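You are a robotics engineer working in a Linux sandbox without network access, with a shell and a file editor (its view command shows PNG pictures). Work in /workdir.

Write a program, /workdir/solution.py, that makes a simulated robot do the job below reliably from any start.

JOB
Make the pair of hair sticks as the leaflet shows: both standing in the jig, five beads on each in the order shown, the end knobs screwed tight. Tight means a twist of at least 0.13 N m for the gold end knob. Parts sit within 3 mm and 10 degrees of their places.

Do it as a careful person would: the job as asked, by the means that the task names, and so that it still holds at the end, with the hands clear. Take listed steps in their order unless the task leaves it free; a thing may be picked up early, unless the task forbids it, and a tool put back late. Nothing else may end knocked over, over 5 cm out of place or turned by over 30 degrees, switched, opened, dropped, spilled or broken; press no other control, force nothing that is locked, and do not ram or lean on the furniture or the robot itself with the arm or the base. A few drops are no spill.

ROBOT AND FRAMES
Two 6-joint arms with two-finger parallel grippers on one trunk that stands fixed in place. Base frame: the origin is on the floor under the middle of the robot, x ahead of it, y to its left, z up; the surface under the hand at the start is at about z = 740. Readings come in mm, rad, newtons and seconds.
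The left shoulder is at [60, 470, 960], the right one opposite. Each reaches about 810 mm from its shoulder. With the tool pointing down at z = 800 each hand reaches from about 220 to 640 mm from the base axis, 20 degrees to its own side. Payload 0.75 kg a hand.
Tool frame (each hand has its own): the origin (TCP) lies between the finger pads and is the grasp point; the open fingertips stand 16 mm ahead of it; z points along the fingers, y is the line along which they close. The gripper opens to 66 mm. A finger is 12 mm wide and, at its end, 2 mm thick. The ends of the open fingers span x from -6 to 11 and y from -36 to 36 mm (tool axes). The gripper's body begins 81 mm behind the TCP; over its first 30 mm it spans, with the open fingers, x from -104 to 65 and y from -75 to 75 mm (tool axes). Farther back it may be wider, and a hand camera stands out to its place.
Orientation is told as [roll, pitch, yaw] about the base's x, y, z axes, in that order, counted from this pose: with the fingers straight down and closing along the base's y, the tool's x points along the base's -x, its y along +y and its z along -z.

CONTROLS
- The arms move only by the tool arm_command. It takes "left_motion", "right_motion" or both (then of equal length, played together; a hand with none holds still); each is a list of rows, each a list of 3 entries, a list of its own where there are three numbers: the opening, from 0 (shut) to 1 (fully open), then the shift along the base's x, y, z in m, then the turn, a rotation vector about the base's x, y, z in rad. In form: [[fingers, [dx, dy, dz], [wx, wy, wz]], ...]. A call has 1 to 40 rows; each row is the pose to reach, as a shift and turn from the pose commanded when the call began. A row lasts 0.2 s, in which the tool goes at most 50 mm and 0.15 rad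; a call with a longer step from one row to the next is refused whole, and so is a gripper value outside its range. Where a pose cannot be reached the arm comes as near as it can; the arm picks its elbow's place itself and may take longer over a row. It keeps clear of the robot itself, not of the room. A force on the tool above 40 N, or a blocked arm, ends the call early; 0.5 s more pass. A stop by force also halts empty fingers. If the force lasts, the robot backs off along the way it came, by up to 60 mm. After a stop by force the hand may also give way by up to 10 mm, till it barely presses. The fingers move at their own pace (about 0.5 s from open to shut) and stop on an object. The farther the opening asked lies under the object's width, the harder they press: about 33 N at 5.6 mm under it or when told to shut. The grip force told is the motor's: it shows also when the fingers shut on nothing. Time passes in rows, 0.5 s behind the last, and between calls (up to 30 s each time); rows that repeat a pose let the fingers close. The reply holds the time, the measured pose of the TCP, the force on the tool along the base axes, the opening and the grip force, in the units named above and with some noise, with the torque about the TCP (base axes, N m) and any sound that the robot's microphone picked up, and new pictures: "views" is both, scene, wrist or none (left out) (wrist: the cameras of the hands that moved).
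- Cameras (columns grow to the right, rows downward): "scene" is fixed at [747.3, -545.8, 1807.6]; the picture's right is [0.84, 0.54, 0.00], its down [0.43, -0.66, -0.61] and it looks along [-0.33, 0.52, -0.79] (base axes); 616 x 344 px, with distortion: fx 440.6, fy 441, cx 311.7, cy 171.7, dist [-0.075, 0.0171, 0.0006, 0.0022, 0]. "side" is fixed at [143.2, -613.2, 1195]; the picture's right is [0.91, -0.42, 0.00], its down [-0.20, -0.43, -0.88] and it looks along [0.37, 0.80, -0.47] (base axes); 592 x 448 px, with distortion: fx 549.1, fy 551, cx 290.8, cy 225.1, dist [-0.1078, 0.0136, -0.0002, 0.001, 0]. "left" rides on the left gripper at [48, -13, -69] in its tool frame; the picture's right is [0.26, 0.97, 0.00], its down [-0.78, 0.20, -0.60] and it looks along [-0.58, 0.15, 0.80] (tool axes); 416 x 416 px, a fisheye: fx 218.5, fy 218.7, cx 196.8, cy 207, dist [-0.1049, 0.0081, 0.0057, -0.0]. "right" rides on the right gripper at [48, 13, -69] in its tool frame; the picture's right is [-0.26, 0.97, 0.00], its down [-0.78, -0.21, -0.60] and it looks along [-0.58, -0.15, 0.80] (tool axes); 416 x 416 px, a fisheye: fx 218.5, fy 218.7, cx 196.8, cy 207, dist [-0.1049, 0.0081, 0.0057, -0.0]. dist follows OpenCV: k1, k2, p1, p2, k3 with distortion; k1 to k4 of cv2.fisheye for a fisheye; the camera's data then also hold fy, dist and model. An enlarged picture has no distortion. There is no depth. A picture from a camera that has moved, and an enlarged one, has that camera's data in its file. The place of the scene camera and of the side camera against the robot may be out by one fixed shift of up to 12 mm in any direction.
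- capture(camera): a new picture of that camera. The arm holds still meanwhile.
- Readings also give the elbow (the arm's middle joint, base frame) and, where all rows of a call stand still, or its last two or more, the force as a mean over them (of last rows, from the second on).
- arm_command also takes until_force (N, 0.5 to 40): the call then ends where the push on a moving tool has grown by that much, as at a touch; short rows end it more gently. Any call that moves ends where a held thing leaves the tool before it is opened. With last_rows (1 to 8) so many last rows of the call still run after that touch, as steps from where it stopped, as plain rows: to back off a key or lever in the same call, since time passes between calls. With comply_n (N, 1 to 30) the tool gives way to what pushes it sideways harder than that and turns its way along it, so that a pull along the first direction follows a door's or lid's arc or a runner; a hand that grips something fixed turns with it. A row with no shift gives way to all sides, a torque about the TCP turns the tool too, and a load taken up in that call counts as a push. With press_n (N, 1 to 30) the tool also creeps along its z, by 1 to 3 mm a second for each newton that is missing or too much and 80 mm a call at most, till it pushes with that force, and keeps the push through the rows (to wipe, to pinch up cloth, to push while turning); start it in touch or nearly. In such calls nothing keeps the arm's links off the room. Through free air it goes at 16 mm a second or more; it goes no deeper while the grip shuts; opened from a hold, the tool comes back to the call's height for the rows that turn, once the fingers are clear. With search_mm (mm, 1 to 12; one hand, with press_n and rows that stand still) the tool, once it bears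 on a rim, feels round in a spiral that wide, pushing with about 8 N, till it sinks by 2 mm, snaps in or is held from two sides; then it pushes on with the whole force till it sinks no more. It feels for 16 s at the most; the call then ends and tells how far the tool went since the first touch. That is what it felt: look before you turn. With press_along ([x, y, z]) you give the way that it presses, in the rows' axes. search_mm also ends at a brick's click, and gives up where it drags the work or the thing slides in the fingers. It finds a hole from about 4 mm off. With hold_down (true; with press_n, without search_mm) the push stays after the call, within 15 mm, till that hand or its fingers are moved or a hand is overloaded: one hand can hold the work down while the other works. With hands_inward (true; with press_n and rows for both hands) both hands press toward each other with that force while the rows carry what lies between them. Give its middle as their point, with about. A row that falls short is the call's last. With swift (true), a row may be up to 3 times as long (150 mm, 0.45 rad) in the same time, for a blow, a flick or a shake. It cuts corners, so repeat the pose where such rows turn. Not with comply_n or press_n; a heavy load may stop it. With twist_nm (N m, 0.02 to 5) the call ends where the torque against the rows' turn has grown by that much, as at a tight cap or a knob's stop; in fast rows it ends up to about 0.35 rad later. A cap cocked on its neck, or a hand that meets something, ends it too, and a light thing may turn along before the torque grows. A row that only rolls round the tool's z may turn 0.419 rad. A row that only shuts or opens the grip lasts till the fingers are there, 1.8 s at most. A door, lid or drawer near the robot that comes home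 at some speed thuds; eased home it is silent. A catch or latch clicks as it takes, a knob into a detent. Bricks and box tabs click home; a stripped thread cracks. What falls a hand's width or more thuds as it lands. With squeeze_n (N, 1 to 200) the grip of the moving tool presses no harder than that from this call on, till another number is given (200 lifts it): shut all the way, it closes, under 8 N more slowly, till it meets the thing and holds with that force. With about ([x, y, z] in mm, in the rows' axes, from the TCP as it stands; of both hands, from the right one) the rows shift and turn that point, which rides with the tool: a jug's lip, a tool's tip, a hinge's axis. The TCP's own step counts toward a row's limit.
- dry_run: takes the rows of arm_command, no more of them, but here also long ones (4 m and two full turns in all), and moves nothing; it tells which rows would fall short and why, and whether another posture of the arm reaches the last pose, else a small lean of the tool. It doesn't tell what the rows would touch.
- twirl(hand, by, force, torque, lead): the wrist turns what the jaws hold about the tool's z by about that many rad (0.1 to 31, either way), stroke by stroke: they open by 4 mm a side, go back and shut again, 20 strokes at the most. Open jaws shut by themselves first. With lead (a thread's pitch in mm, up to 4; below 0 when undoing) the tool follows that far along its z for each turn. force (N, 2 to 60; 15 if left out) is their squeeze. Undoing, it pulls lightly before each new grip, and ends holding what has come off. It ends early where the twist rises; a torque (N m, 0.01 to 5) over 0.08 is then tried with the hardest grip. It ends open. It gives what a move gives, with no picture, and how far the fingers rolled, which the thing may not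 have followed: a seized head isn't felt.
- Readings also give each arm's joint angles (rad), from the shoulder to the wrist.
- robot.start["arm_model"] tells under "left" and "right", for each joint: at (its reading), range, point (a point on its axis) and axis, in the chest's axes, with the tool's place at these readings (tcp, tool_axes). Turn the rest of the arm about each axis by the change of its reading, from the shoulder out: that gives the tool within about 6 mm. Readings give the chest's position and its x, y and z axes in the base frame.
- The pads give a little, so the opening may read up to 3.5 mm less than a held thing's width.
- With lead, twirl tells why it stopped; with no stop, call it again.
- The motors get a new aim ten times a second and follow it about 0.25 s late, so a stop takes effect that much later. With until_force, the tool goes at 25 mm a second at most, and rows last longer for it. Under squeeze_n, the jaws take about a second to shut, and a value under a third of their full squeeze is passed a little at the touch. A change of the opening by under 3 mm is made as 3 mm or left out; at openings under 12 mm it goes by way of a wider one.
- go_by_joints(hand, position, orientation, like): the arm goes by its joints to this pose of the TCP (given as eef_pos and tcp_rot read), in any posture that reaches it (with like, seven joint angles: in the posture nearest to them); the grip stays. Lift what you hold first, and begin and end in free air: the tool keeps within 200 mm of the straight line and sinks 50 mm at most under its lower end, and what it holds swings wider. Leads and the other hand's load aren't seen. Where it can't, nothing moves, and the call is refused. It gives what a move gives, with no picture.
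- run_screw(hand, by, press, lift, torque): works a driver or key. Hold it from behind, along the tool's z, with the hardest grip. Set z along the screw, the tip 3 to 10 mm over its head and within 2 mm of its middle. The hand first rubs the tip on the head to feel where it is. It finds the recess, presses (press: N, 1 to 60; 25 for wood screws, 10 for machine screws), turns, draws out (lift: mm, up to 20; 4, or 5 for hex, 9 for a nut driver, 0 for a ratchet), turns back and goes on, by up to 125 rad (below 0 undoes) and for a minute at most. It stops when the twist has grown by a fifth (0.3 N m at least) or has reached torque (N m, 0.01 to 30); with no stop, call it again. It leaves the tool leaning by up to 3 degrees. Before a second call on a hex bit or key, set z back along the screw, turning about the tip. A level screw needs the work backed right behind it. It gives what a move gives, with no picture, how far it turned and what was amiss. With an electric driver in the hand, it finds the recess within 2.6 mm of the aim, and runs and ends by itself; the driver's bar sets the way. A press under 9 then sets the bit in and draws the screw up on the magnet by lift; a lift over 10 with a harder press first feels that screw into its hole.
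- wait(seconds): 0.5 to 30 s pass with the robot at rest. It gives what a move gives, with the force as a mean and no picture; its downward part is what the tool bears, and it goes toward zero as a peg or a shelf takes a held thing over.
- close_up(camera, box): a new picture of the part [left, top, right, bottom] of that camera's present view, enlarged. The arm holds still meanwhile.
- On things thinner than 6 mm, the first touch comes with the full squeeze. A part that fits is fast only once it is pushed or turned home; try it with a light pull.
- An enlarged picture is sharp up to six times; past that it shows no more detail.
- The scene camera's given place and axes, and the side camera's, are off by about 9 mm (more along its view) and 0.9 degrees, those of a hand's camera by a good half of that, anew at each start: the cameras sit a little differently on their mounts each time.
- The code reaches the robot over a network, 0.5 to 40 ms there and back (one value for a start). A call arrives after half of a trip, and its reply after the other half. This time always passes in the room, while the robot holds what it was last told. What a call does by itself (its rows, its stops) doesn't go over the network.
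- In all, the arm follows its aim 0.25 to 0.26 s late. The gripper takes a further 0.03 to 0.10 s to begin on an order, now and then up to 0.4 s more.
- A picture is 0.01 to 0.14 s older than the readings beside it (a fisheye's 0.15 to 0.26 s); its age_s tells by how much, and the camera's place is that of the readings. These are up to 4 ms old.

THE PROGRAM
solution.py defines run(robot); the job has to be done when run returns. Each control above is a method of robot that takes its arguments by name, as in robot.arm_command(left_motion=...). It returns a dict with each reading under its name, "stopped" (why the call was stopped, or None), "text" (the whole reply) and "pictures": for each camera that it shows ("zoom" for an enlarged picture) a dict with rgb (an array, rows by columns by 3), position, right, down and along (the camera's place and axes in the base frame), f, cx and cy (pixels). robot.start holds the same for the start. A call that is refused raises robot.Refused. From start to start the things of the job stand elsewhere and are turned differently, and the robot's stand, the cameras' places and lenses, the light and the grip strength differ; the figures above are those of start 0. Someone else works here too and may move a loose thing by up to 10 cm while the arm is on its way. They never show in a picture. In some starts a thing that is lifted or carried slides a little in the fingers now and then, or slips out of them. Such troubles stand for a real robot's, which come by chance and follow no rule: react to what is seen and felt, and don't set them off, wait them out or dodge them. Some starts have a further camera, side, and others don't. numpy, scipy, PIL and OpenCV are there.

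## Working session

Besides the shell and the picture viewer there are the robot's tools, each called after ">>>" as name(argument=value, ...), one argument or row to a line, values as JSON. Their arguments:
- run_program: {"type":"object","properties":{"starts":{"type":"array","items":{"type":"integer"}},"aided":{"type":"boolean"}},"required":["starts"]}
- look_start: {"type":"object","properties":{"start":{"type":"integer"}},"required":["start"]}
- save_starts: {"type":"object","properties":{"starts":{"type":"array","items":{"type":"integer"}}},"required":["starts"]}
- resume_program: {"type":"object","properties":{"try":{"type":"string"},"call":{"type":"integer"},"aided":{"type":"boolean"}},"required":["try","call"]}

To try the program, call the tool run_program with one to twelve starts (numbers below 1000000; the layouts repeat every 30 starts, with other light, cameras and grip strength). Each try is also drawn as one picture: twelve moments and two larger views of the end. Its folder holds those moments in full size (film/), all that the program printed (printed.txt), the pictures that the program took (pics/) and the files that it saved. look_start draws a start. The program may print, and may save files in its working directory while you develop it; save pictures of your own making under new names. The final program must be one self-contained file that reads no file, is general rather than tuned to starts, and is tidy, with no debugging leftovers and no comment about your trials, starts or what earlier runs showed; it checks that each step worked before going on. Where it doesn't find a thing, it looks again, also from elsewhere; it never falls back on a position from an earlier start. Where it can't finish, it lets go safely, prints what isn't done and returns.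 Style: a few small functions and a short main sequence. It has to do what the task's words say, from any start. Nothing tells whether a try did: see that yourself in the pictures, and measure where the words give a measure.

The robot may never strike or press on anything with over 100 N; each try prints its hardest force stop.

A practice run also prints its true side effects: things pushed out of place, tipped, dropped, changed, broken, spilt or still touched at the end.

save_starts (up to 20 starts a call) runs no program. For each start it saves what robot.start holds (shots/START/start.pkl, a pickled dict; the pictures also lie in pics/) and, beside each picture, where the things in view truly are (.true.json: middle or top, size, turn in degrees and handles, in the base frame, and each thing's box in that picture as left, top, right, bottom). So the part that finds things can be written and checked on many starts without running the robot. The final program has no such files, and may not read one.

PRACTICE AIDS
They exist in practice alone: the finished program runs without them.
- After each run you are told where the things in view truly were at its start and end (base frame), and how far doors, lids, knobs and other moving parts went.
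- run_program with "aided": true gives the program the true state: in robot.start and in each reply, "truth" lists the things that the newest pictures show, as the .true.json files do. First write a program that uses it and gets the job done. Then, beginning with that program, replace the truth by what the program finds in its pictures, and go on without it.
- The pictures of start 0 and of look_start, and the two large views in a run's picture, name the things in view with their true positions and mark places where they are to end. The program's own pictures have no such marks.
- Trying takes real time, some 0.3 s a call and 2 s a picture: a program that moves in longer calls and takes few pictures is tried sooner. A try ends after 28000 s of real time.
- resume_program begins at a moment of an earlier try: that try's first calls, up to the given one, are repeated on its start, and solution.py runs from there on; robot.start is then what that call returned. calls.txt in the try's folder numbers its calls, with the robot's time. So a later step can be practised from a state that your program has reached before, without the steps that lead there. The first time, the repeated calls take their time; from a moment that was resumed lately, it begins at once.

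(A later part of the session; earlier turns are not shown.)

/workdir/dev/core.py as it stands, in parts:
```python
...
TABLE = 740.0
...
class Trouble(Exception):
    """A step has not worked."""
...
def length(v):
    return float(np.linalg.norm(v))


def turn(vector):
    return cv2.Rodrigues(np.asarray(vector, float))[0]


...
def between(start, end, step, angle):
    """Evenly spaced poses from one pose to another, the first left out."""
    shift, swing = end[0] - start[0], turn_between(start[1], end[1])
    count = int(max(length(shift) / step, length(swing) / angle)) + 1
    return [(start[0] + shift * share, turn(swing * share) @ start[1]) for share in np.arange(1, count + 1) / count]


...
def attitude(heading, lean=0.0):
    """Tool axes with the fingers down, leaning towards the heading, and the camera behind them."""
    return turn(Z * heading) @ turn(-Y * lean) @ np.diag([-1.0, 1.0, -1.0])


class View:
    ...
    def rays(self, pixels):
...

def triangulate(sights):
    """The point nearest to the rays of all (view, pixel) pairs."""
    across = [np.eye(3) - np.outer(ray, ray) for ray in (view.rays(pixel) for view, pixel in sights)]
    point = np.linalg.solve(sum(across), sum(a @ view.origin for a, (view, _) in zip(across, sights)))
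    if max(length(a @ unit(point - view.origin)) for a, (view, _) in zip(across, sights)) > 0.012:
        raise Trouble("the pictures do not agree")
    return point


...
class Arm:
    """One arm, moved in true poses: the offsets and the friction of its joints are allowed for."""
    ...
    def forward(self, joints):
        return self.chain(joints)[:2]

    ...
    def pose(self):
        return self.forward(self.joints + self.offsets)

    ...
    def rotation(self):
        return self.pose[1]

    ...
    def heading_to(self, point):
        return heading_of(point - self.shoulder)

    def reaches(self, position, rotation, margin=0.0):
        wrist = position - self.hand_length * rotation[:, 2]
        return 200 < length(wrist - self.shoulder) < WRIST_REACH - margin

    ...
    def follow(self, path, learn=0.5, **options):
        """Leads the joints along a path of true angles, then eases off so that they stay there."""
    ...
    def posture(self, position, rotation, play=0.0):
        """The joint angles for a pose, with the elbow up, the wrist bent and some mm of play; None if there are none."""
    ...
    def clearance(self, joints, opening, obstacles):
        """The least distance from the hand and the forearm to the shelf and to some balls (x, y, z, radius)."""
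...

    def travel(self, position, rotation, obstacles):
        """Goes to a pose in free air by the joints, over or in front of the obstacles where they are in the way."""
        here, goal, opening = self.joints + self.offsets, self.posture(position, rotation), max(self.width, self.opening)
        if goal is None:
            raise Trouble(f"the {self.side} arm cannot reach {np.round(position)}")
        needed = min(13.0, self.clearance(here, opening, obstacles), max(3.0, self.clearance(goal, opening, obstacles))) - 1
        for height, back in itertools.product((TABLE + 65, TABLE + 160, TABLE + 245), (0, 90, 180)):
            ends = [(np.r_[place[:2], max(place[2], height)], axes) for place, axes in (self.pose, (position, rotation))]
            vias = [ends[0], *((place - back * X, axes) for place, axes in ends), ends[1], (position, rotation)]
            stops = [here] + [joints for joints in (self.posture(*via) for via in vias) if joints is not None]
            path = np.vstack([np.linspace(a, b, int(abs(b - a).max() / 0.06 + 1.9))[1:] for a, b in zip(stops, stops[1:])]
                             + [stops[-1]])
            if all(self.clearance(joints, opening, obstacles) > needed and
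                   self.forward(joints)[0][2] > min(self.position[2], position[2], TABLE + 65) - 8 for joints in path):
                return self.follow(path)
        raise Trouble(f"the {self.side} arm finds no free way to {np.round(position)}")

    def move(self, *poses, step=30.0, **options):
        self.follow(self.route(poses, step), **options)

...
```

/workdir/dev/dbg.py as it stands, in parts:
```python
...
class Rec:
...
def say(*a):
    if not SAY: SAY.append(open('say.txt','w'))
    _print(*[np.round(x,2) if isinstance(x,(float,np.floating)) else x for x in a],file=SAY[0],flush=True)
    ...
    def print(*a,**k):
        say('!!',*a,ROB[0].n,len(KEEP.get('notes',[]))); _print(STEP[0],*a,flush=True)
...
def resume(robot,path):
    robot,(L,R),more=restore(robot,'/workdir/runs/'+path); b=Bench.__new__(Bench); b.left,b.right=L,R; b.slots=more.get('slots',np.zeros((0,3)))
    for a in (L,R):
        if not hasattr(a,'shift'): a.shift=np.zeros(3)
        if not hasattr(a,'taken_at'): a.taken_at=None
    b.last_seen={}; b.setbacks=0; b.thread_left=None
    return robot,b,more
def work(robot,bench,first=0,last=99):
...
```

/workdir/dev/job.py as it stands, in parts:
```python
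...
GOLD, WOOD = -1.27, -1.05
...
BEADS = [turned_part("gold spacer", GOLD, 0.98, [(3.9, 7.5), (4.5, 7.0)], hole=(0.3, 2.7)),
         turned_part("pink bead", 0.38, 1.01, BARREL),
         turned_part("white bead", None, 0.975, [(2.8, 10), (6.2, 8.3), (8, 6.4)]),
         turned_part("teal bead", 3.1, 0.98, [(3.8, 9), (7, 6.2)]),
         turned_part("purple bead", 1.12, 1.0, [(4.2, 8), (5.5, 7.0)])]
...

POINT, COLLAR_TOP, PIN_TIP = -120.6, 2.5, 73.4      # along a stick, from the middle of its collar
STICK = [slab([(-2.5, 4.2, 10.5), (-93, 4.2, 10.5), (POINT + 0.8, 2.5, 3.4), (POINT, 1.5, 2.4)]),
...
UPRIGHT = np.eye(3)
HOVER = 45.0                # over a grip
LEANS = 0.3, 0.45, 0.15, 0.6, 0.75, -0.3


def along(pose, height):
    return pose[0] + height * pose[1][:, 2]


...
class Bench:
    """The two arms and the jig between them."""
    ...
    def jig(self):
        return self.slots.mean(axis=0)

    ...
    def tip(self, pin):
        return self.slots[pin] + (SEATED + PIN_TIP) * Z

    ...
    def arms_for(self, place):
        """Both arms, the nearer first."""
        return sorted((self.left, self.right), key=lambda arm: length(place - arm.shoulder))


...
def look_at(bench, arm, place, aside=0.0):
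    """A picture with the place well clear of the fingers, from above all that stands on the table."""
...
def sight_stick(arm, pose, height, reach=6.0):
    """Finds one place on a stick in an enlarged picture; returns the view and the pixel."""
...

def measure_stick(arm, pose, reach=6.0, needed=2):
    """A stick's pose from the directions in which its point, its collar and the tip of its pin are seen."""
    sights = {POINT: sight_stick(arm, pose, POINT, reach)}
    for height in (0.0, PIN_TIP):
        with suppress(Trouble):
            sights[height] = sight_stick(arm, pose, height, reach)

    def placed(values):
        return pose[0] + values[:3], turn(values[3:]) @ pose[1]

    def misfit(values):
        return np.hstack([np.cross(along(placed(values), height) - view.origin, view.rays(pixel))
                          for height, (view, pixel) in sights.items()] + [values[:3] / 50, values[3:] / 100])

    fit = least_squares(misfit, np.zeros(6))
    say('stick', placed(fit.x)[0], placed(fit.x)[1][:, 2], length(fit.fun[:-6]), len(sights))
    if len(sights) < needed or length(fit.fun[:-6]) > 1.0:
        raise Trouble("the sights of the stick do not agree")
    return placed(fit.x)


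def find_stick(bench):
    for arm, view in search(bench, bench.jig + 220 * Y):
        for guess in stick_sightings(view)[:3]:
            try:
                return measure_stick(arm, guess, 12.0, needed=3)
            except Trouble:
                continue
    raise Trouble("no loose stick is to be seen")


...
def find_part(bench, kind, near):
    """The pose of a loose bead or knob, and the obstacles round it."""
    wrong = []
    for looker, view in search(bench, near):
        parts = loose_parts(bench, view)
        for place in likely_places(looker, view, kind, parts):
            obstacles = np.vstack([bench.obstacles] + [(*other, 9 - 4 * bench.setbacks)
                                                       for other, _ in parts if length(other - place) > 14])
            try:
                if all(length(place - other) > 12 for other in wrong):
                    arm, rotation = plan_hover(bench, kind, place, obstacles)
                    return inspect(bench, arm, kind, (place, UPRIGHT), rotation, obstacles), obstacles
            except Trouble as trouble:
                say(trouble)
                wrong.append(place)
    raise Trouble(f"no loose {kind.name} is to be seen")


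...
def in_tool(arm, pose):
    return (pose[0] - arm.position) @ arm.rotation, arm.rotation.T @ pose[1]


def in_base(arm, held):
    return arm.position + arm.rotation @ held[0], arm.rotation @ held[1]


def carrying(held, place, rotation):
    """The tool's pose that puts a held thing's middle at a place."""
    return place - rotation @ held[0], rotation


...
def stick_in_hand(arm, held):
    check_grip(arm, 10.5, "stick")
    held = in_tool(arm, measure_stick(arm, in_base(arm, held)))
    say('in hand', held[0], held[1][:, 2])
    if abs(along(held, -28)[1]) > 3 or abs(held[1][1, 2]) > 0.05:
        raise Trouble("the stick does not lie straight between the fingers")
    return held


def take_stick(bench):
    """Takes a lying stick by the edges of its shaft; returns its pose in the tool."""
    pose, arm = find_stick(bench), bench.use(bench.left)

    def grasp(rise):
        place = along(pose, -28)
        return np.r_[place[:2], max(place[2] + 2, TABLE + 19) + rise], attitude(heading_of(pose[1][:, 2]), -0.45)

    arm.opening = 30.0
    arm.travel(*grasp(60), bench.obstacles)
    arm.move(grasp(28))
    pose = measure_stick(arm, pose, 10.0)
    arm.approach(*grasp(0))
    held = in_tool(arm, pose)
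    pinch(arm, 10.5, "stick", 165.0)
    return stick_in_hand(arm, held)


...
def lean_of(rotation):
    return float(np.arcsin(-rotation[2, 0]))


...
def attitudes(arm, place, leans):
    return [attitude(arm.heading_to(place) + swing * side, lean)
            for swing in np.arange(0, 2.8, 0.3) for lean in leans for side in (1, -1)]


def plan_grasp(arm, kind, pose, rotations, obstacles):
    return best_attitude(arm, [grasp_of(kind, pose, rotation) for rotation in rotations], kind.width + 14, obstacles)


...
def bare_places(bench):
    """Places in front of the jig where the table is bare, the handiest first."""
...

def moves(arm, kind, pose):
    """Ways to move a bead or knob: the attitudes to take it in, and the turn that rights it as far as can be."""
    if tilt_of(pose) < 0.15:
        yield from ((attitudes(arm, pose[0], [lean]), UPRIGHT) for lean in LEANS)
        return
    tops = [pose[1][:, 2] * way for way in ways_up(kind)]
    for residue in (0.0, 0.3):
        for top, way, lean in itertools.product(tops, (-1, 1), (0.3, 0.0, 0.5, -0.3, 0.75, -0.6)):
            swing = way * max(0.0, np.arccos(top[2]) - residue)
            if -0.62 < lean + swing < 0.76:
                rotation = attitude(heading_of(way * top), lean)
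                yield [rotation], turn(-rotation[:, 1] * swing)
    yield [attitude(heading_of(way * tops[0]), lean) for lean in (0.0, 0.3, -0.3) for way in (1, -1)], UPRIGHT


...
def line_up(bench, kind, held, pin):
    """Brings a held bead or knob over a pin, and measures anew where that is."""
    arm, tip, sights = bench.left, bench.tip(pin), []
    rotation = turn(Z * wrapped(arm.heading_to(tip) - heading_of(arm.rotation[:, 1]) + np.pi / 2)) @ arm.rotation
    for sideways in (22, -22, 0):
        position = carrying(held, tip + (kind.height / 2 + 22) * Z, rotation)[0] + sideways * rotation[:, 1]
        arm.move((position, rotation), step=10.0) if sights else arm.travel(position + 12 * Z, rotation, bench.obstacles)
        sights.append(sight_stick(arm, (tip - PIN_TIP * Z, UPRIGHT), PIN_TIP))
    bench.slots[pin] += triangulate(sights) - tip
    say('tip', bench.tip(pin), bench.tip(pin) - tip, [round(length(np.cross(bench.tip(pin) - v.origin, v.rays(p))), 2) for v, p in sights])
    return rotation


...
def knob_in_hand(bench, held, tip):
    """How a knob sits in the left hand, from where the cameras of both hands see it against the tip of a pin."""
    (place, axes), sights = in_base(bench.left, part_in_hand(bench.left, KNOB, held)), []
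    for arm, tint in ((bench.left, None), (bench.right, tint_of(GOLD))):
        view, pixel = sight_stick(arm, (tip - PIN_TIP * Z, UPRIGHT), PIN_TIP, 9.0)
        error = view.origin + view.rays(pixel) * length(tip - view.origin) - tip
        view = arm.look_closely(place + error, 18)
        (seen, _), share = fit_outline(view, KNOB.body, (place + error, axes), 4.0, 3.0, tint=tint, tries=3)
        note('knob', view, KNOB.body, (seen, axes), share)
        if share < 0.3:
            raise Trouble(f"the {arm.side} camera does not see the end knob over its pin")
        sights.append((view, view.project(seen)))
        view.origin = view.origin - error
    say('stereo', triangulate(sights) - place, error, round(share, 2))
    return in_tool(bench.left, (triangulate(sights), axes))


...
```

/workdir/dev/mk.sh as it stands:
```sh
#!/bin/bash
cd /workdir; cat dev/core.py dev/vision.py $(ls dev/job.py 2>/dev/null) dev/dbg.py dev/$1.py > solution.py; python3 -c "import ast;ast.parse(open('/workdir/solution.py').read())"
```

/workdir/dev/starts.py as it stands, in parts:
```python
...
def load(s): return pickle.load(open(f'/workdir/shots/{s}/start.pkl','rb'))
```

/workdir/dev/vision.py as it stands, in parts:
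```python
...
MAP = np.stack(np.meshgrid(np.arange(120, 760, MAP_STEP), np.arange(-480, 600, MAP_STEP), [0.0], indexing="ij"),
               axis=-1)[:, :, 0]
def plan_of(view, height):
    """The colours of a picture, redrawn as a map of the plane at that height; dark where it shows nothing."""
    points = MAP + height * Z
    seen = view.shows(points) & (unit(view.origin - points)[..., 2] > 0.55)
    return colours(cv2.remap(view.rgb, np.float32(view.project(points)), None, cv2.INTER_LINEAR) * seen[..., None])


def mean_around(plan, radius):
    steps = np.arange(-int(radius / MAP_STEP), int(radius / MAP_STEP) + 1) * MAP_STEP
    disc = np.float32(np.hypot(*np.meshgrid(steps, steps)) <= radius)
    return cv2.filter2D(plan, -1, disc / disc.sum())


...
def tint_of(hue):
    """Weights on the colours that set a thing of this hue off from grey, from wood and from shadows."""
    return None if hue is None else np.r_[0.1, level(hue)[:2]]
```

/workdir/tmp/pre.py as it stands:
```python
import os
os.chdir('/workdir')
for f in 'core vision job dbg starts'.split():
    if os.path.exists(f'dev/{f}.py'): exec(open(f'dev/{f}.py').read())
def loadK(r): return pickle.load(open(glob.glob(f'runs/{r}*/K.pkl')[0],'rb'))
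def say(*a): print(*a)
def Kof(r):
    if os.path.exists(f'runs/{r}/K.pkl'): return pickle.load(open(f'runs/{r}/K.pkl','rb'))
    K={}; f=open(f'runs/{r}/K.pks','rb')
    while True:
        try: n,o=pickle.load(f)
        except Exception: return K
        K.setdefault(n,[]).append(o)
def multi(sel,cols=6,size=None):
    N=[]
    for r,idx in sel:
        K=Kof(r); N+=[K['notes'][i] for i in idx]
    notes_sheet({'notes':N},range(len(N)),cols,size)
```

```bash
cd /workdir; cp dev/job.py dev/job_c8.py.bak; cp dev/core.py dev/core_c8.py.bak
python3 - <<'EOF'
import re
p='/workdir/dev/core.py'; s=open(p).read()
s=s.replace('''def triangulate(sights):
    """The point nearest to the rays of all (view, pixel) pairs."""''','''def triangulate(sights, leeway=0.012):
    """The point nearest to the rays of all (view, pixel) pairs; none may miss it by more than the leeway (rad)."""''')
s=s.replace("for a, (view, _) in zip(across, sights)) > 0.012:","for a, (view, _) in zip(across, sights)) > leeway:")
open(p,'w').write(s)
p='/workdir/dev/job.py'; s=open(p).read()
def rep(a,b):
    global s
    assert s.count(a)==1,(s.count(a),a); s=s.replace(a,b)
rep('''POINT, COLLAR_TOP, PIN_TIP = -120.6, 2.5, 73.4      # along a stick, from the middle of its collar''',
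    '''POINT, GRIP, COLLAR_TOP, PIN_TIP = -120.6, -28.0, 2.5, 73.4     # along a stick, from the middle of its collar''')
rep('''def measure_stick(arm, pose, reach=6.0, needed=2):
    """A stick's pose from the directions in which its point, its collar and the tip of its pin are seen."""
    sights = {POINT: sight_stick(arm, pose, POINT, reach)}
    for height in (0.0, PIN_TIP):
        with suppress(Trouble):
            sights[height] = sight_stick(arm, pose, height, reach)

    def placed(values):
        return pose[0] + values[:3], turn(values[3:]) @ pose[1]
''','''def measure_stick(arm, pose, reach, needed, wanted):
    """A stick's pose from the directions in which its point, its collar and the tip of its pin are seen."""
    sights = {POINT: sight_stick(arm, pose, POINT, reach)}
    for height in (0.0, PIN_TIP):
        with suppress(Trouble):
            if len(sights) < wanted:
                sights[height] = sight_stick(arm, pose, height, reach)

    def placed(values):
        axes = turn(values[3:]) @ pose[1]
        return along(pose, GRIP) + values[:3] - GRIP * axes[:, 2], axes
''')
rep("return measure_stick(arm, guess, 12.0, needed=3)","return measure_stick(arm, guess, 12.0, needed=3, wanted=3)")
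rep("held = in_tool(arm, measure_stick(arm, in_base(arm, held)))","held = in_tool(arm, measure_stick(arm, in_base(arm, held), 6.0, needed=2, wanted=2))")
rep("pose = measure_stick(arm, pose, 10.0)","pose = measure_stick(arm, pose, 10.0, needed=2, wanted=3)")
rep("abs(along(held, -28)[1]) > 3","abs(along(held, GRIP)[1]) > 3")
rep("place = along(pose, -28)","place = along(pose, GRIP)")
rep('''    for sideways in (22, -22, 0):
        position = carrying(held, tip + (kind.height / 2 + 22) * Z, rotation)[0] + sideways * rotation[:, 1]
        arm.move((position, rotation), step=10.0) if sights else arm.travel(position + 12 * Z, rotation, bench.obstacles)
        sights.append(sight_stick(arm, (tip - PIN_TIP * Z, UPRIGHT), PIN_TIP))
    bench.slots[pin] += triangulate(sights) - tip
    say('tip', bench.tip(pin), bench.tip(pin) - tip, [round(length(np.cross(bench.tip(pin) - v.origin, v.rays(p))), 2) for v, p in sights])
    return rotation
''','''    over = carrying(held, tip + (kind.height / 2 + 22) * Z, rotation)[0]
    arm.travel(over + 22 * rotation[:, 1] + 12 * Z, rotation, bench.obstacles)
    for sideways in (-22, 0, -12, 12, 30, -30, 0):
        with suppress(Trouble):
            sights.append(sight_stick(arm, (tip - PIN_TIP * Z, UPRIGHT), PIN_TIP))
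        for three in itertools.combinations(sights, 3):
            with suppress(Trouble):
                bench.slots[pin] += triangulate(three, 0.006) - tip
                say('tip', bench.tip(pin), bench.tip(pin) - tip, len(sights), [round(length(np.cross(bench.tip(pin) - v.origin, v.rays(p))), 2) for v, p in sights])
                return rotation
        arm.move((over + sideways * rotation[:, 1], rotation), step=10.0)
    raise Trouble("the tip of the pin is not to be made out")
''')
rep('''    for arm, tint in ((bench.left, None), (bench.right, tint_of(GOLD))):
        view, pixel = sight_stick(arm, (tip - PIN_TIP * Z, UPRIGHT), PIN_TIP, 9.0)''','''    for arm, reach, tint in ((bench.left, 2.0, None), (bench.right, 9.0, tint_of(GOLD))):
        view, pixel = sight_stick(arm, (tip - PIN_TIP * Z, UPRIGHT), PIN_TIP, reach)''')
rep("(*other, 9 - 4 * bench.setbacks)","(*other, max(9 - 4 * bench.setbacks, 1))")
open(p,'w').write(s)
EOF
grep -n "def bare_places" -A9 dev/job.py; ls tmp/t3*.py tmp/t4*.py; ls runs | tail -20
```

```text
578:def bare_places(bench):
579-    """Places in front of the jig where the table is bare, the handiest first."""
580-    handiest = np.r_[bench.jig[:2], TABLE] - (120, 20, 0)
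581-    plan = plan_of(look_at(bench, bench.left, handiest), TABLE)
582-    wood = np.median(plan[np.linalg.norm(MAP[..., :2] - handiest[:2], axis=-1) < 60], axis=0)
583-    other = np.float32(np.linalg.norm((mean_around(plan, 4.0) - wood) * (0.4, 1, 1), axis=-1) > 0.13)
584-    places = MAP[::8, ::8][mean_around(other, 40.0)[::8, ::8] < 0.002] + TABLE * Z
585-    return sorted(places[places[:, 0] < bench.jig[0] - 80], key=lambda place: length(place - handiest))[:80]
586-
587-
tmp/t3.py
tmp/t30.py
tmp/t31.py
tmp/t32.py
tmp/t33.py
tmp/t34.py
tmp/t35.py
tmp/t36.py
tmp/t37.py
tmp/t38.py
tmp/t39.py
tmp/t4.py
044_start110
044_start111
044_start112
044_start113
044_start114
044_start123
044_start95
045_start95
046_start95
047_start95
048_start106
049_start95
050_start95
051_start95
052_start95
053_start106
054_start95
055_start95
056_start105
057_start123
```

```bash
cd /workdir; python3 - <<'EOF'
p='/workdir/dev/job.py'; s=open(p).read()
a=s.index("def bare_places(bench):"); b=s.index("def moves(arm")
s=s[:a]+'''def bare_places(bench):
    """Places by the jig where the table is bare and both arms reach, those with most room round them first."""
    middle = np.r_[bench.jig[:2], TABLE] - (120, 20, 0)
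    plan = plan_of(look_at(bench, bench.left, middle), TABLE)
    wood = np.median(plan[np.linalg.norm(MAP[..., :2] - middle[:2], axis=-1) < 60], axis=0)
    other = np.float32(np.linalg.norm((mean_around(plan, 4.0) - wood) * (0.4, 1, 1), axis=-1) > 0.13)

    def room(place):
        return min(place[0] - NEAR_EDGE, *(length((place - slot)[:2]) - 45 for slot in bench.slots), 85)

    places = [place for place in MAP[::8, ::8][mean_around(other, 40.0)[::8, ::8] < 0.002] + TABLE * Z
              if room(place) > 30 and place[0] < bench.jig[0] + 20
              and all(arm.reaches(place, attitude(arm.heading_to(place), 0.6)) for arm in bench.arms_for(place))]
    return sorted(places, key=lambda place: length(place - middle) - 4 * room(place))[:120]


'''+s[b:]
s=s.replace('''HOVER = 45.0                # over a grip
''','''HOVER = 45.0                # over a grip
NEAR_EDGE = 215.0           # nearer to the robot than this, the shelf is in the hand's way
''')
open(p,'w').write(s)
EOF
for r in 114 104 110; do grep -n "===\|!!" runs/044_start$r/say.txt | cut -c1-170; echo; done; cat dev/starts.py | head -30; ls shots | head -50
```

```text
1:=== 0 calibrating the arms 0 0 0
4:=== 1 finding the jig 121.4 59 0
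5:=== 2 standing the right stick in the jig 148.1 78 8
19:=== 3 standing the left stick in the jig 270.9 132 27
33:=== 4 threading the right gold spacer 380.2 181 46
44:=== 5 threading the left gold spacer 465.1 217 58
55:=== 6 threading the right pink bead 554.3 253 68
66:=== 7 threading the left pink bead 625.9 287 79
75:!! Trying again: the pink bead is not where it was thought to be. 316 86
77:!! Trying again: no loose pink bead is to be seen. 358 92
79:!! Trying again: no loose pink bead is to be seen. 400 98
81:!! Trying again: no loose pink bead is to be seen. 442 104
83:!! Trying again: no loose pink bead is to be seen. 484 110
85:!! Trying again: no loose pink bead is to be seen. 526 116
87:!! Trying again: no loose pink bead is to be seen. 566 120
88:!! FAILED threading the left pink bead 566 120

1:=== 0 calibrating the arms 0 0 0
4:=== 1 finding the jig 122.2 59 0
5:=== 2 standing the right stick in the jig 150.8 78 8
21:=== 3 standing the left stick in the jig 285.7 138 27
39:!! Trying again: the stick does not stand in its slot. 229 46
43:!! Trying again: the left arm finds no free way to [325. 102. 839.]. 241 52
46:!! Trying again: the left arm finds no free way to [326. 103. 840.]. 252 57
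49:!! Trying again: the left arm finds no free way to [325. 103. 839.]. 263 62
52:!! Trying again: the left arm finds no free way to [325. 102. 838.]. 274 67
55:!! Trying again: the left arm finds no free way to [325. 103. 840.]. 285 72
58:!! Trying again: the left arm finds no free way to [326. 104. 843.]. 296 77
59:!! FAILED standing the left stick in the jig 296 77

1:=== 0 calibrating the arms 0 0 0
4:=== 1 finding the jig 129.6 59 0
5:=== 2 standing the right stick in the jig 156.9 78 8
19:=== 3 standing the left stick in the jig 298.9 140 27
33:=== 4 threading the right gold spacer 416.6 191 46
44:=== 5 threading the left gold spacer 513.2 231 57
55:=== 6 threading the right pink bead 613.0 272 67
66:=== 7 threading the left pink bead 704.9 315 78
77:=== 8 threading the right white bead 777.6 351 88
94:=== 9 threading the left white bead 891.4 409 103
105:=== 10 threading the right teal bead 970.2 447 113
116:=== 11 threading the left teal bead 1044.3 484 124
127:=== 12 threading the right purple bead 1119.8 520 134
138:=== 13 threading the left purple bead 1185.5 553 145
149:=== 14 screwing on the right end knob 1252.3 585 155
212:=== 15 screwing on the left end knob 1743.0 768 174
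247:!! Trying again: the end knob does not catch on the thread. 891 205
248:!! Trying again: the left arm was stopped: stopped in row 4 (left hand): the held thing left the tool; the commanded pose is now the measured one. 892 205
310:!! Trying again: the end knob is not screwed home. 1059 210
330:!! Trying again: the end knob is not screwed home. 1112 215
350:!! Trying again: the end knob is not screwed home. 1181 220
370:!! Trying again: the end knob is not screwed home. 1258 225
390:!! Trying again: the end knob is not screwed home. 1327 230
391:!! FAILED screwing on the left end knob 1327 230

import json,glob
def things(s):
    th={}
    for f in glob.glob(f'/workdir/shots/{s}/pics/*.true.json'):
        for t in json.load(open(f))['things']: th[(t['name'],tuple(t['centre']))]=t
    return list(th.values())
def load(s): return pickle.load(open(f'/workdir/shots/{s}/start.pkl','rb'))
0
1
10
11
12
13
14
15
16
17
18
19
2
20
21
22
23
24
25
26
27
28
29
3
4
5
6
7
8
9
```

```bash
cd /workdir; cat > dev/e35.py <<'EOF'
def main(robot):
    robot,bench,_=resume(robot,'044_start114/ck_6.pkl'); work(robot,bench,7,10)
EOF
dev/mk.sh e35; python3 -c "
import pickle;print(pickle.load(open('runs/044_start114/ck_6.pkl','rb'))[0])"; sed -n 66,76p runs/044_start114/say.txt
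```

```text
287
=== 7 threading the left pink bead 625.9 287 79
seen pink bead [ 348.39 -196.77  750.45] 0.0 0.0 [ 1.03 -0.05]
seen pink bead [ 348.18 -196.82  750.23] 0.0 0.0 [ 1.03 -0.04]
near [ 347.73 -197.18  751.34] 0.85
at [0.14 0.24 0.14] [ 1.48 -0.1  12.03]
held [ 1.48 -0.   12.03] [ 1.82  0.23 12.19] [-0.02  0.02  1.  ] 0.79 16.0
put [ 0.45  0.56 -1.05] [ 0.5  0.  -0.3]
seen pink bead [251.22  95.88 744.89] 0.0 0.0 [1.06 0.  ]
seen pink bead [252.78  97.34 748.08] 0.0 0.0 [-0. -0.]
!! Trying again: the pink bead is not where it was thought to be. 316 86
there is no room over the pink bead
```

>>> resume_program(
  try="044_start114",
  call=287,
)

```text
start 114: the program ran to its end; ended at 695 s after 29 calls; force stops 0; side effects: none; picture: runs/058_start114/film.png
truly, at the start (base frame, mm): brown hair stick middle [288.0, 352.0, 764.0], turned 0.0 degrees; gold spacer bead middle [325.0, -155.0, 748.0], turned -71.0 degrees; pink barrel bead middle [249.0, -84.0, 751.0], turned -71.0 degrees; white pearl bead middle [387.0, -183.0, 752.0], turned -71.0 degrees; teal faceted bead middle [311.0, -111.0, 751.0], turned -71.0 degrees; purple drum bead middle [293.0, -214.0, 749.0], turned -71.0 degrees; brown hair stick middle [336.0, 352.0, 764.0], turned 0.0 degrees; gold spacer bead middle [344.0, -52.0, 748.0], turned -71.0 degrees; pink barrel bead middle [340.0, -199.0, 751.0], turned -71.0 degrees; white pearl bead middle [263.0, -127.0, 752.0], turned -71.0 degrees; teal faceted bead middle [278.0, -171.0, 751.0], turned -71.0 degrees; purple drum bead middle [358.0, -95.0, 749.0], turned -71.0 degrees; gold end knob middle [442.0, 374.0, 757.0], turned -90.0 degrees; gold end knob middle [441.0, 322.0, 757.0], turned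 -90.0 degrees; orange barrel bead middle [296.0, -68.0, 751.0], turned -71.0 degrees; bead tray middle [318.0, -133.0, 744.0], turned -71.0 degrees
truly, at the end (base frame, mm): brown hair stick middle [372.0, 170.0, 841.0], turned 90.0 degrees; gold spacer bead middle [372.0, 89.0, 871.0], turned -54.0 degrees; pink barrel bead middle [372.0, 89.0, 883.0], turned 20.0 degrees; white pearl bead middle [387.0, -183.0, 752.0], turned -71.0 degrees; teal faceted bead middle [311.0, -111.0, 751.0], turned -71.0 degrees; purple drum bead middle [293.0, -214.0, 749.0], turned -71.0 degrees; brown hair stick middle [372.0, 90.0, 841.0], turned 90.0 degrees; gold spacer bead middle [372.0, 170.0, 872.0], turned -38.0 degrees; pink barrel bead middle [207.0, 78.0, 747.0], turned -22.0 degrees; white pearl bead middle [263.0, -127.0, 752.0], turned -71.0 degrees; teal faceted bead middle [278.0, -171.0, 751.0], turned -71.0 degrees; purple drum bead middle [358.0, -95.0, 749.0], turned -71.0 degrees; gold end knob middle [442.0, 374.0, 757.0], turned -90.0 degrees; gold end knob middle [441.0, 322.0, 757.0], turned -90.0 degrees; orange barrel bead middle [296.0, -68.0, 751.0], turned -71.0 degrees; bandana middle [390.0, -440.0, 744.0], its own corners [[192.0, -536.0, 740.0], [445.0, -456.0, 744.0], [595.0, -390.0, 741.0], [285.0, -521.0, 741.0]], 60% lying open
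7 Trying again: the pink bead is not where it was thought to be.
7 Trying again: the left arm finds no free way to [271. 111. 974.].
7 Trying again: the left arm finds no free way to [271. 111. 974.].
7 Trying again: the left arm finds no free way to [271. 111. 974.].
7 Trying again: the left arm finds no free way to [271. 111. 974.].
7 Trying again: the left arm finds no free way to [271. 111. 974.].
7 Trying again: the left arm finds no free way to [271. 111. 974.].
7 FAILED threading the left pink bead
```

```bash
cd /workdir; cat runs/058_start114/say.txt; tail -32 runs/058_start114/log.txt
```

```text
=== 7 threading the left pink bead 0 287 0
seen pink bead [ 348.18 -196.78  750.55] 0.0 0.0 [ 1.03 -0.06]
seen pink bead [ 348.4  -196.77  750.5 ] 0.0 0.0 [ 1.04 -0.06]
near [ 347.66 -197.31  751.26] 0.86
at [ 0.03 -0.46 -0.32] [ 0.79  0.4  11.75]
held [ 0.79  0.   11.75] [ 0.87  0.63 11.86] [-0.01  0.    1.  ] 0.74 16.0
put [ 1.19  0.06 -0.96] [-3.6 -8.2 -0.8]
seen pink bead [276.4  109.82 744.45] 0.0 0.0 [1.05 0.  ]
seen pink bead [276.77 107.36 748.07] 0.0 0.0 [-0. -0.]
!! Trying again: the pink bead is not where it was thought to be. 316 7
!! Trying again: the left arm finds no free way to [271. 111. 974.]. 316 7
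!! Trying again: the left arm finds no free way to [271. 111. 974.]. 316 7
!! Trying again: the left arm finds no free way to [271. 111. 974.]. 316 7
!! Trying again: the left arm finds no free way to [271. 111. 974.]. 316 7
!! Trying again: the left arm finds no free way to [271. 111. 974.]. 316 7
!! Trying again: the left arm finds no free way to [271. 111. 974.]. 316 7
!! FAILED threading the left pink bead 316 7
cpu 4.84
right_gripper_width: 31.2
right_grasp_force: 0.0
right_joint angles: [0.511, -0.152, 0.0, 2.121, -0.023, 1.136, 0.511]
right_elbow: [72.1, -463.0, 1266.0]
left joints allow a turn about the tool's z of: [5.76, -0.175]
chest position: [-0.1, 0.1, 960.0]
chest axes: [[1.0, 0.0, 0.0], [0.0, 1.0, 0.0], [0.0, 0.0, 1.0]]
--- 315 arm_command {'left_motion': 6}
clock: 694.8
left_eef_pos: [273.5, 111.4, 803.6]
left_tcp_rot: [0.017, -0.328, 1.674]
left_wrist_force: [-1.2, 2.8, 0.1]
left_mean force: [-1.2, 2.87, -0.61]
left_ft_torque: [0.03, 0.07, 0.02]
left_gripper_width: 32.0
left_grasp_force: 0.0
left_joint angles: [1.084, 0.654, 0.0, 1.515, -0.108, 1.285, 2.808]
left_elbow: [168.1, 267.0, 1162.1]
right_eef_pos: [322.0, -328.1, 950.1]
right_tcp_rot: [0.0, -0.046, 0.009]
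right_wrist_force: [1.1, 0.2, 0.0]
right_mean force: [0.68, 0.69, -0.07]
right_ft_torque: [-0.05, 0.05, 0.03]
right_gripper_width: 31.2
right_grasp_force: 0.0
right_joint angles: [0.511, -0.152, 0.0, 2.121, -0.023, 1.134, 0.511]
right_elbow: [72.1, -463.0, 1266.0]
left joints allow a turn about the tool's z of: [5.76, -0.175]
chest position: [-0.1, 0.1, 960.0]
chest axes: [[1.0, 0.0, 0.0], [0.0, 1.0, 0.0], [0.0, 0.0, 1.0]]
--- 316 close_up {'camera': 'left', 'box': [162, 92, 240, 170]}
4.29 times; it has an f, cx and cy of its own
```

View /workdir/runs/058_start114/film.png

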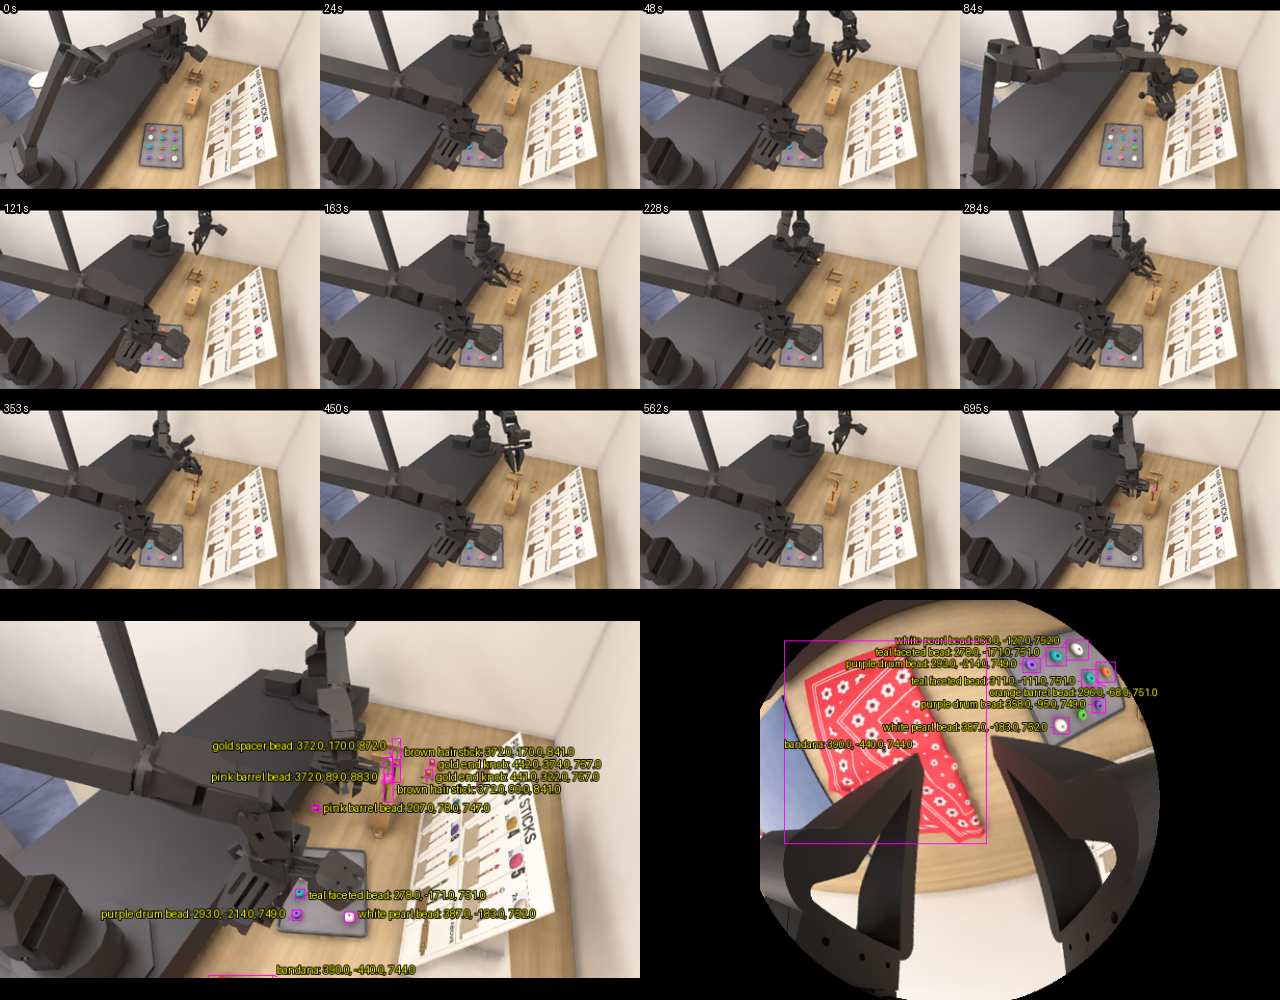

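```bash
cd /workdir; cat > tmp/t40.py <<'EOF'
exec(open('/workdir/tmp/pre.py').read())
class R0: 
    start=None; Refused=Exception
n,st,more=pickle.load(open('runs/044_start114/ck_6.pkl','rb'))
arms=[]
for d in st:
    a=Arm.__new__(Arm); a.__dict__.update(d); arms.append(a)
b=Bench.__new__(Bench); b.left,b.right=arms; b.slots=more['slots']; b.setbacks=0
L=b.left
L.joints=np.array([1.084, 0.654, 1.515, -0.108, 1.285, 2.808]); L.width=32; L.opening=66
print(L.pose[0], b.slots)
ob=b.obstacles
for op in (32,66):
    print(op,[round(L.clearance(L.posture(L.position+h*Z,L.rotation),op,ob),1) for h in range(0,200,15)])
print([L.posture(L.position+h*Z,L.rotation) for h in (0,100,180)], L.limits.T)
k=BEADS[1]
for leans in (LEANS,LEANS+(-0.45,-0.6)):
  print(leans)
  for y in (20,50,78,110,140):
    row=[]
    for x in (175,185,195,205,215,225):
        s=''
        for a in arms:
            p=np.array([x,y,TABLE+7.]); r=plan_grasp(a,k,(p,UPRIGHT),attitudes(a,p,leans),ob)
            s+=' ----' if r is None else f' {lean_of(r):+.2f}'[:5]
        row.append(s)
    print(y,' |'.join(row))
EOF
time python3 tmp/t40.py
```

```text
[276.43 109.9  800.09] [[376.3   92.73 818.95]
 [375.92 171.6  817.18]]
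32 [9.4, 9.4, 9.4, 9.4, 9.5, 9.8, 16.4, 27.6, 40.3, 42.4, 46.9, 54.5, 61.5, 70.0]
66 [9.4, 9.4, 9.4, 9.4, 9.5, 9.8, 16.4, 24.5, 24.5, 25.9, 32.1, 39.8, 47.5, 57.7]
[array([ 1.08,  0.65,  1.52, -0.12,  1.27,  2.81]), array([ 1.08,  0.5 ,  1.42, -0.11,  1.51,  2.78]), array([ 1.08,  0.43,  1.26, -0.12,  1.74,  2.75])] [[-3.05 -1.82  0.03 -3.05 -1.83 -3.05]
 [ 3.05  1.22  3.11  3.05  2.2   3.05]]
(0.3, 0.45, 0.15, 0.6, 0.75, -0.3)
20  ---- ---- | ---- ---- | ---- ---- | +0.6 +0.6 | +0.4 +0.4 | +0.4 +0.7
50  ---- ---- | ---- ---- | ---- ---- | ---- +0.4 | +0.4 +0.7 | +0.3 +0.7
78  ---- ---- | ---- ---- | ---- ---- | ---- ---- | +0.4 +0.6 | +0.3 +0.4
110  ---- ---- | ---- ---- | ---- ---- | ---- ---- | +0.4 ---- | +0.3 +0.6
140  ---- ---- | ---- ---- | ---- ---- | ---- ---- | +0.4 ---- | +0.3 ----
(0.3, 0.45, 0.15, 0.6, 0.75, -0.3, -0.45, -0.6)
20  ---- ---- | ---- ---- | ---- ---- | +0.6 +0.6 | -0.6 +0.4 | -0.6 +0.7
50  ---- ---- | ---- ---- | ---- ---- | ---- +0.4 | +0.4 +0.7 | -0.6 +0.7
78  ---- ---- | ---- ---- | ---- ---- | ---- ---- | +0.4 +0.6 | -0.6 +0.4
110  ---- ---- | ---- ---- | ---- ---- | ---- ---- | +0.4 ---- | +0.3 +0.6
140  ---- ---- | ---- ---- | ---- ---- | ---- ---- | +0.4 ---- | +0.3 ----
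real	1m21.252s
user	1m21.257s
sys	0m0.083s
```

```bash
cd /workdir; cat > tmp/t41.py <<'EOF'
exec(open('/workdir/tmp/t40.py').read().split("for op in")[0])
place=np.r_[b.jig[:2],TABLE]-(120,20,0)
rotation=attitude(L.heading_to(place),0.); ray=rotation@(-0.15,0,1); position=place+ray*(TABLE+310-place[2])/ray[2]-rotation@L.mount[0]
print(position)
self=L; obstacles=ob
here, goal, opening = self.joints + self.offsets, self.posture(position, rotation), 66
needed = min(13.0, self.clearance(here, opening, obstacles), max(3.0, self.clearance(goal, opening, obstacles))) - 1
print(needed,goal)
for height, back in itertools.product((TABLE + 65, TABLE + 160, TABLE + 245), (0, 90, 180)):
    ends = [(np.r_[place[:2], max(place[2], height)], axes) for place, axes in (self.pose, (position, rotation))]
    vias = [ends[0], *((place - back * X, axes) for place, axes in ends), ends[1], (position, rotation)]
    stops = [here] + [joints for joints in (self.posture(*via) for via in vias) if joints is not None]
    path = np.vstack([np.linspace(a, b, int(abs(b - a).max() / 0.06 + 1.9))[1:] for a, b in zip(stops, stops[1:])] + [stops[-1]])
    c=[self.clearance(j,opening,obstacles) for j in path]
    print(height,back,len(stops),np.round(c[:14],1),round(min(c),1),np.argmin(c),len(c),self.forward(path[np.argmin(c)])[0])
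EOF
python3 tmp/t41.py
```

```text
[276.43 109.9  800.09] [[376.3   92.73 818.95]
 [375.92 171.6  817.18]]
[271.43 110.62 973.85]
8.438381199014742 [ 1.04  0.22  1.56 -0.    1.36 -0.03]
805.0 0 6 [ 9.4  8.9  8.2  7.   5.5  4.2  2.7  2.1  2.2  3.7  7.  10.6 10.1 11.9] 2.1 7 50 [277.74 106.47 829.96]
805.0 90 6 [  9.4  -4.6 -29.2 -48.8 -44.1 -40.9 -41.2 -41.4 -39.4 -35.1 -30.9 -26.7 -22.5 -21.2] -48.8 3 56 [186.43 109.9  805.  ]
805.0 180 5 [ 9.4 13.7 17.3 12.4  6.6  1.1  6.1  3.3 -1.1  2.6  5.9  2.3  2.5  7.3] -1.1 8 50 [240.85  96.66 843.45]
900.0 0 6 [ 8.7  8.4  8.4 10.6 23.5 25.2 25.7 25.9 25.9 25.6 25.  24.1 23.  21.9] 8.4 2 53 [277.82 107.66 859.69]
900.0 90 6 [ 8.7  8.4  8.4 10.6 23.5 33.9 33.9 33.7 34.9 36.2 37.5 38.8 38.5 39.6] 8.4 2 60 [277.82 107.66 859.69]
900.0 180 5 [ 8.7  8.4  8.4 10.6 23.5 29.2 34.7 39.7 43.6 46.8 49.3 51.8 51.9 54.1] 8.4 2 54 [277.82 107.66 859.69]
985.0 0 6 [ 7.9  6.6  5.8  9.4 20.3 20.7 27.  37.2 50.6 50.6 50.9 51.6 52.6 53.3] 5.8 2 58 [281.12 102.41 860.02]
985.0 90 6 [  7.9   6.6   5.8   9.4  20.3  20.7  27.   37.2  50.6  69.2  89.3 107.9 118.6 117.9] 5.8 2 65 [281.12 102.41 860.02]
985.0 180 5 [ 7.9  6.6  5.8  9.4 20.3 20.7 27.  37.2 50.6 54.6 59.5 64.9 69.7 73.7] 5.8 2 58 [281.12 102.41 860.02]
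```

View /workdir/start0/pics/000_side.png

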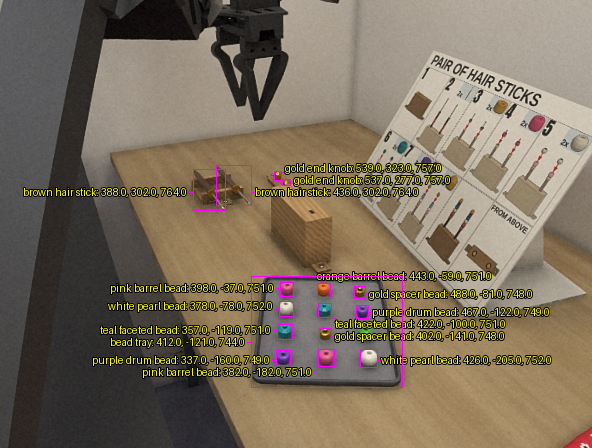

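```bash
cd /workdir; ls runs/058_start114/film | head -20; ls runs/044_start114/pics | wc -l; ls runs/044_start114/pics | grep -v zoom | grep png | tail -22 | tr '\n' ' '
```

```text
00_0s.png
01_24s.png
02_48s.png
03_84s.png
04_121s.png
05_163s.png
06_228s.png
07_284s.png
08_353s.png
09_450s.png
10_562s.png
11_695s.png
502
559_left.png 563_right.png 567_left.png 570_right.png 573_left.png 576_right.png 578_right.png 580_right.png 583_left.png 585_left.png 589_left.png 592_left.png 596_right.png 600_left.png 602_left.png 605_right.png 608_left.png 611_right.png 614_left.png 618_right.png 620_right.png 622_right.png 
```

```bash
cd /workdir; python3 - <<'EOF'
import cv2,numpy as np,glob
fs=['runs/044_start114/pics/%s.png'%n for n in ('559_left','563_right','567_left','573_left','583_left','585_left')]
ims=[cv2.resize(cv2.imread(f),(520,520)) for f in fs]
cv2.imwrite('tmp/m.png',np.vstack([np.hstack(ims[:3]),np.hstack(ims[3:])]))
EOF
```

```text
(no output)
```

View /workdir/tmp/m.png

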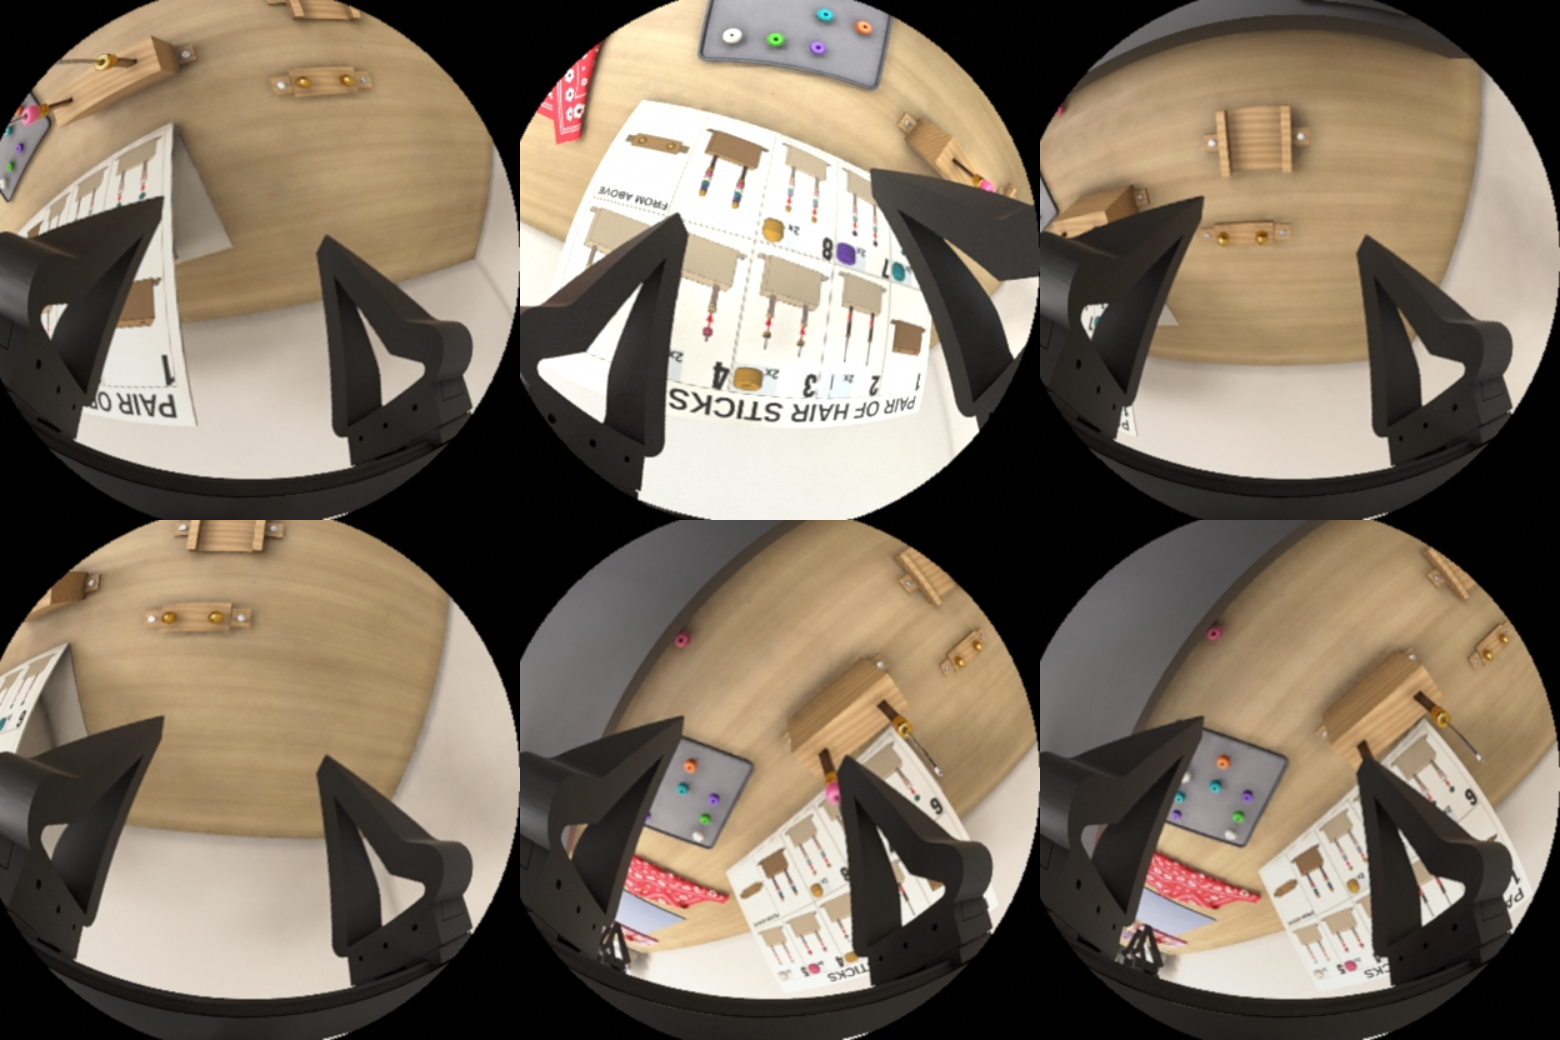

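View /workdir/runs/058_start114/film/11_695s.png

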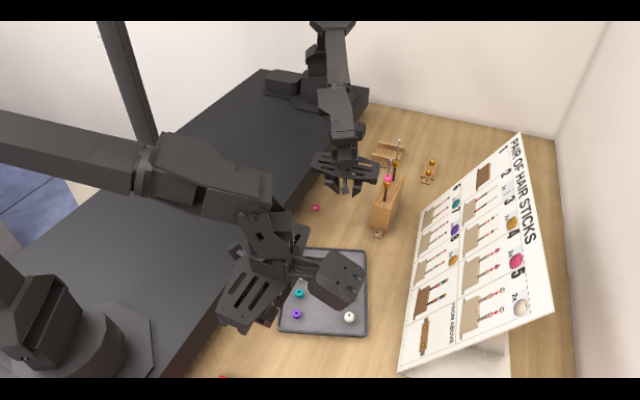

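```bash
cd /workdir; python3 - <<'EOF'
p='/workdir/dev/core.py'; s=open(p).read()
a=s.index("    def travel(self"); b=s.index("    def move(self")
s=s[:a]+'''    def ways_to(self, goal):
        """Paths of the joints to a pose: up, across and down, ever higher and ever farther drawn back."""
        for height, back in itertools.product((TABLE + 65, TABLE + 160, TABLE + 245), (0, 90, 180)):
            ends = [(np.r_[place[:2], max(place[2], height)], axes) for place, axes in (self.pose, goal)]
            vias = [*between(self.pose, ends[0], 60, 1), *((place - back * X, axes) for place, axes in ends),
                    ends[1], *between(ends[1], goal, 60, 1)]
            stops = [self.joints + self.offsets, *(joints for via in vias if (joints := self.posture(*via)) is not None)]
            path = np.vstack([np.linspace(a, b, int(abs(b - a).max() / 0.06 + 1.9))[1:] for a, b in zip(stops, stops[1:])]
                             + [stops[-1]])
            if min(self.forward(joints)[0][2] for joints in path) > min(self.position[2], goal[0][2], TABLE + 65) - 8:
                yield path

    def travel(self, position, rotation, obstacles):
        """Goes to a pose in free air, by the first way that has room enough, or else by the roomiest."""
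        goal, opening = self.posture(position, rotation), max(self.width, self.opening)
        if goal is None:
            raise Trouble(f"the {self.side} arm cannot reach {np.round(position)}")
        at_start, at_goal = (self.clearance(joints, opening, obstacles) for joints in (self.joints + self.offsets, goal))
        best, most = None, min(at_start - 3, 1.5)
        for path in self.ways_to((position, rotation)):
            room = min(self.clearance(joints, opening, obstacles) for joints in path)
            if room > most:
                best, most = path, room
            if most > min(13.0, at_start, max(3.0, at_goal)) - 1:
                break
        if best is None:
            raise Trouble(f"the {self.side} arm finds no free way to {np.round(position)}")
        self.follow(best)

'''+s[b:]
open(p,'w').write(s)
EOF
python3 --version; dev/mk.sh e35
```

```text
Python 3.13.15
```

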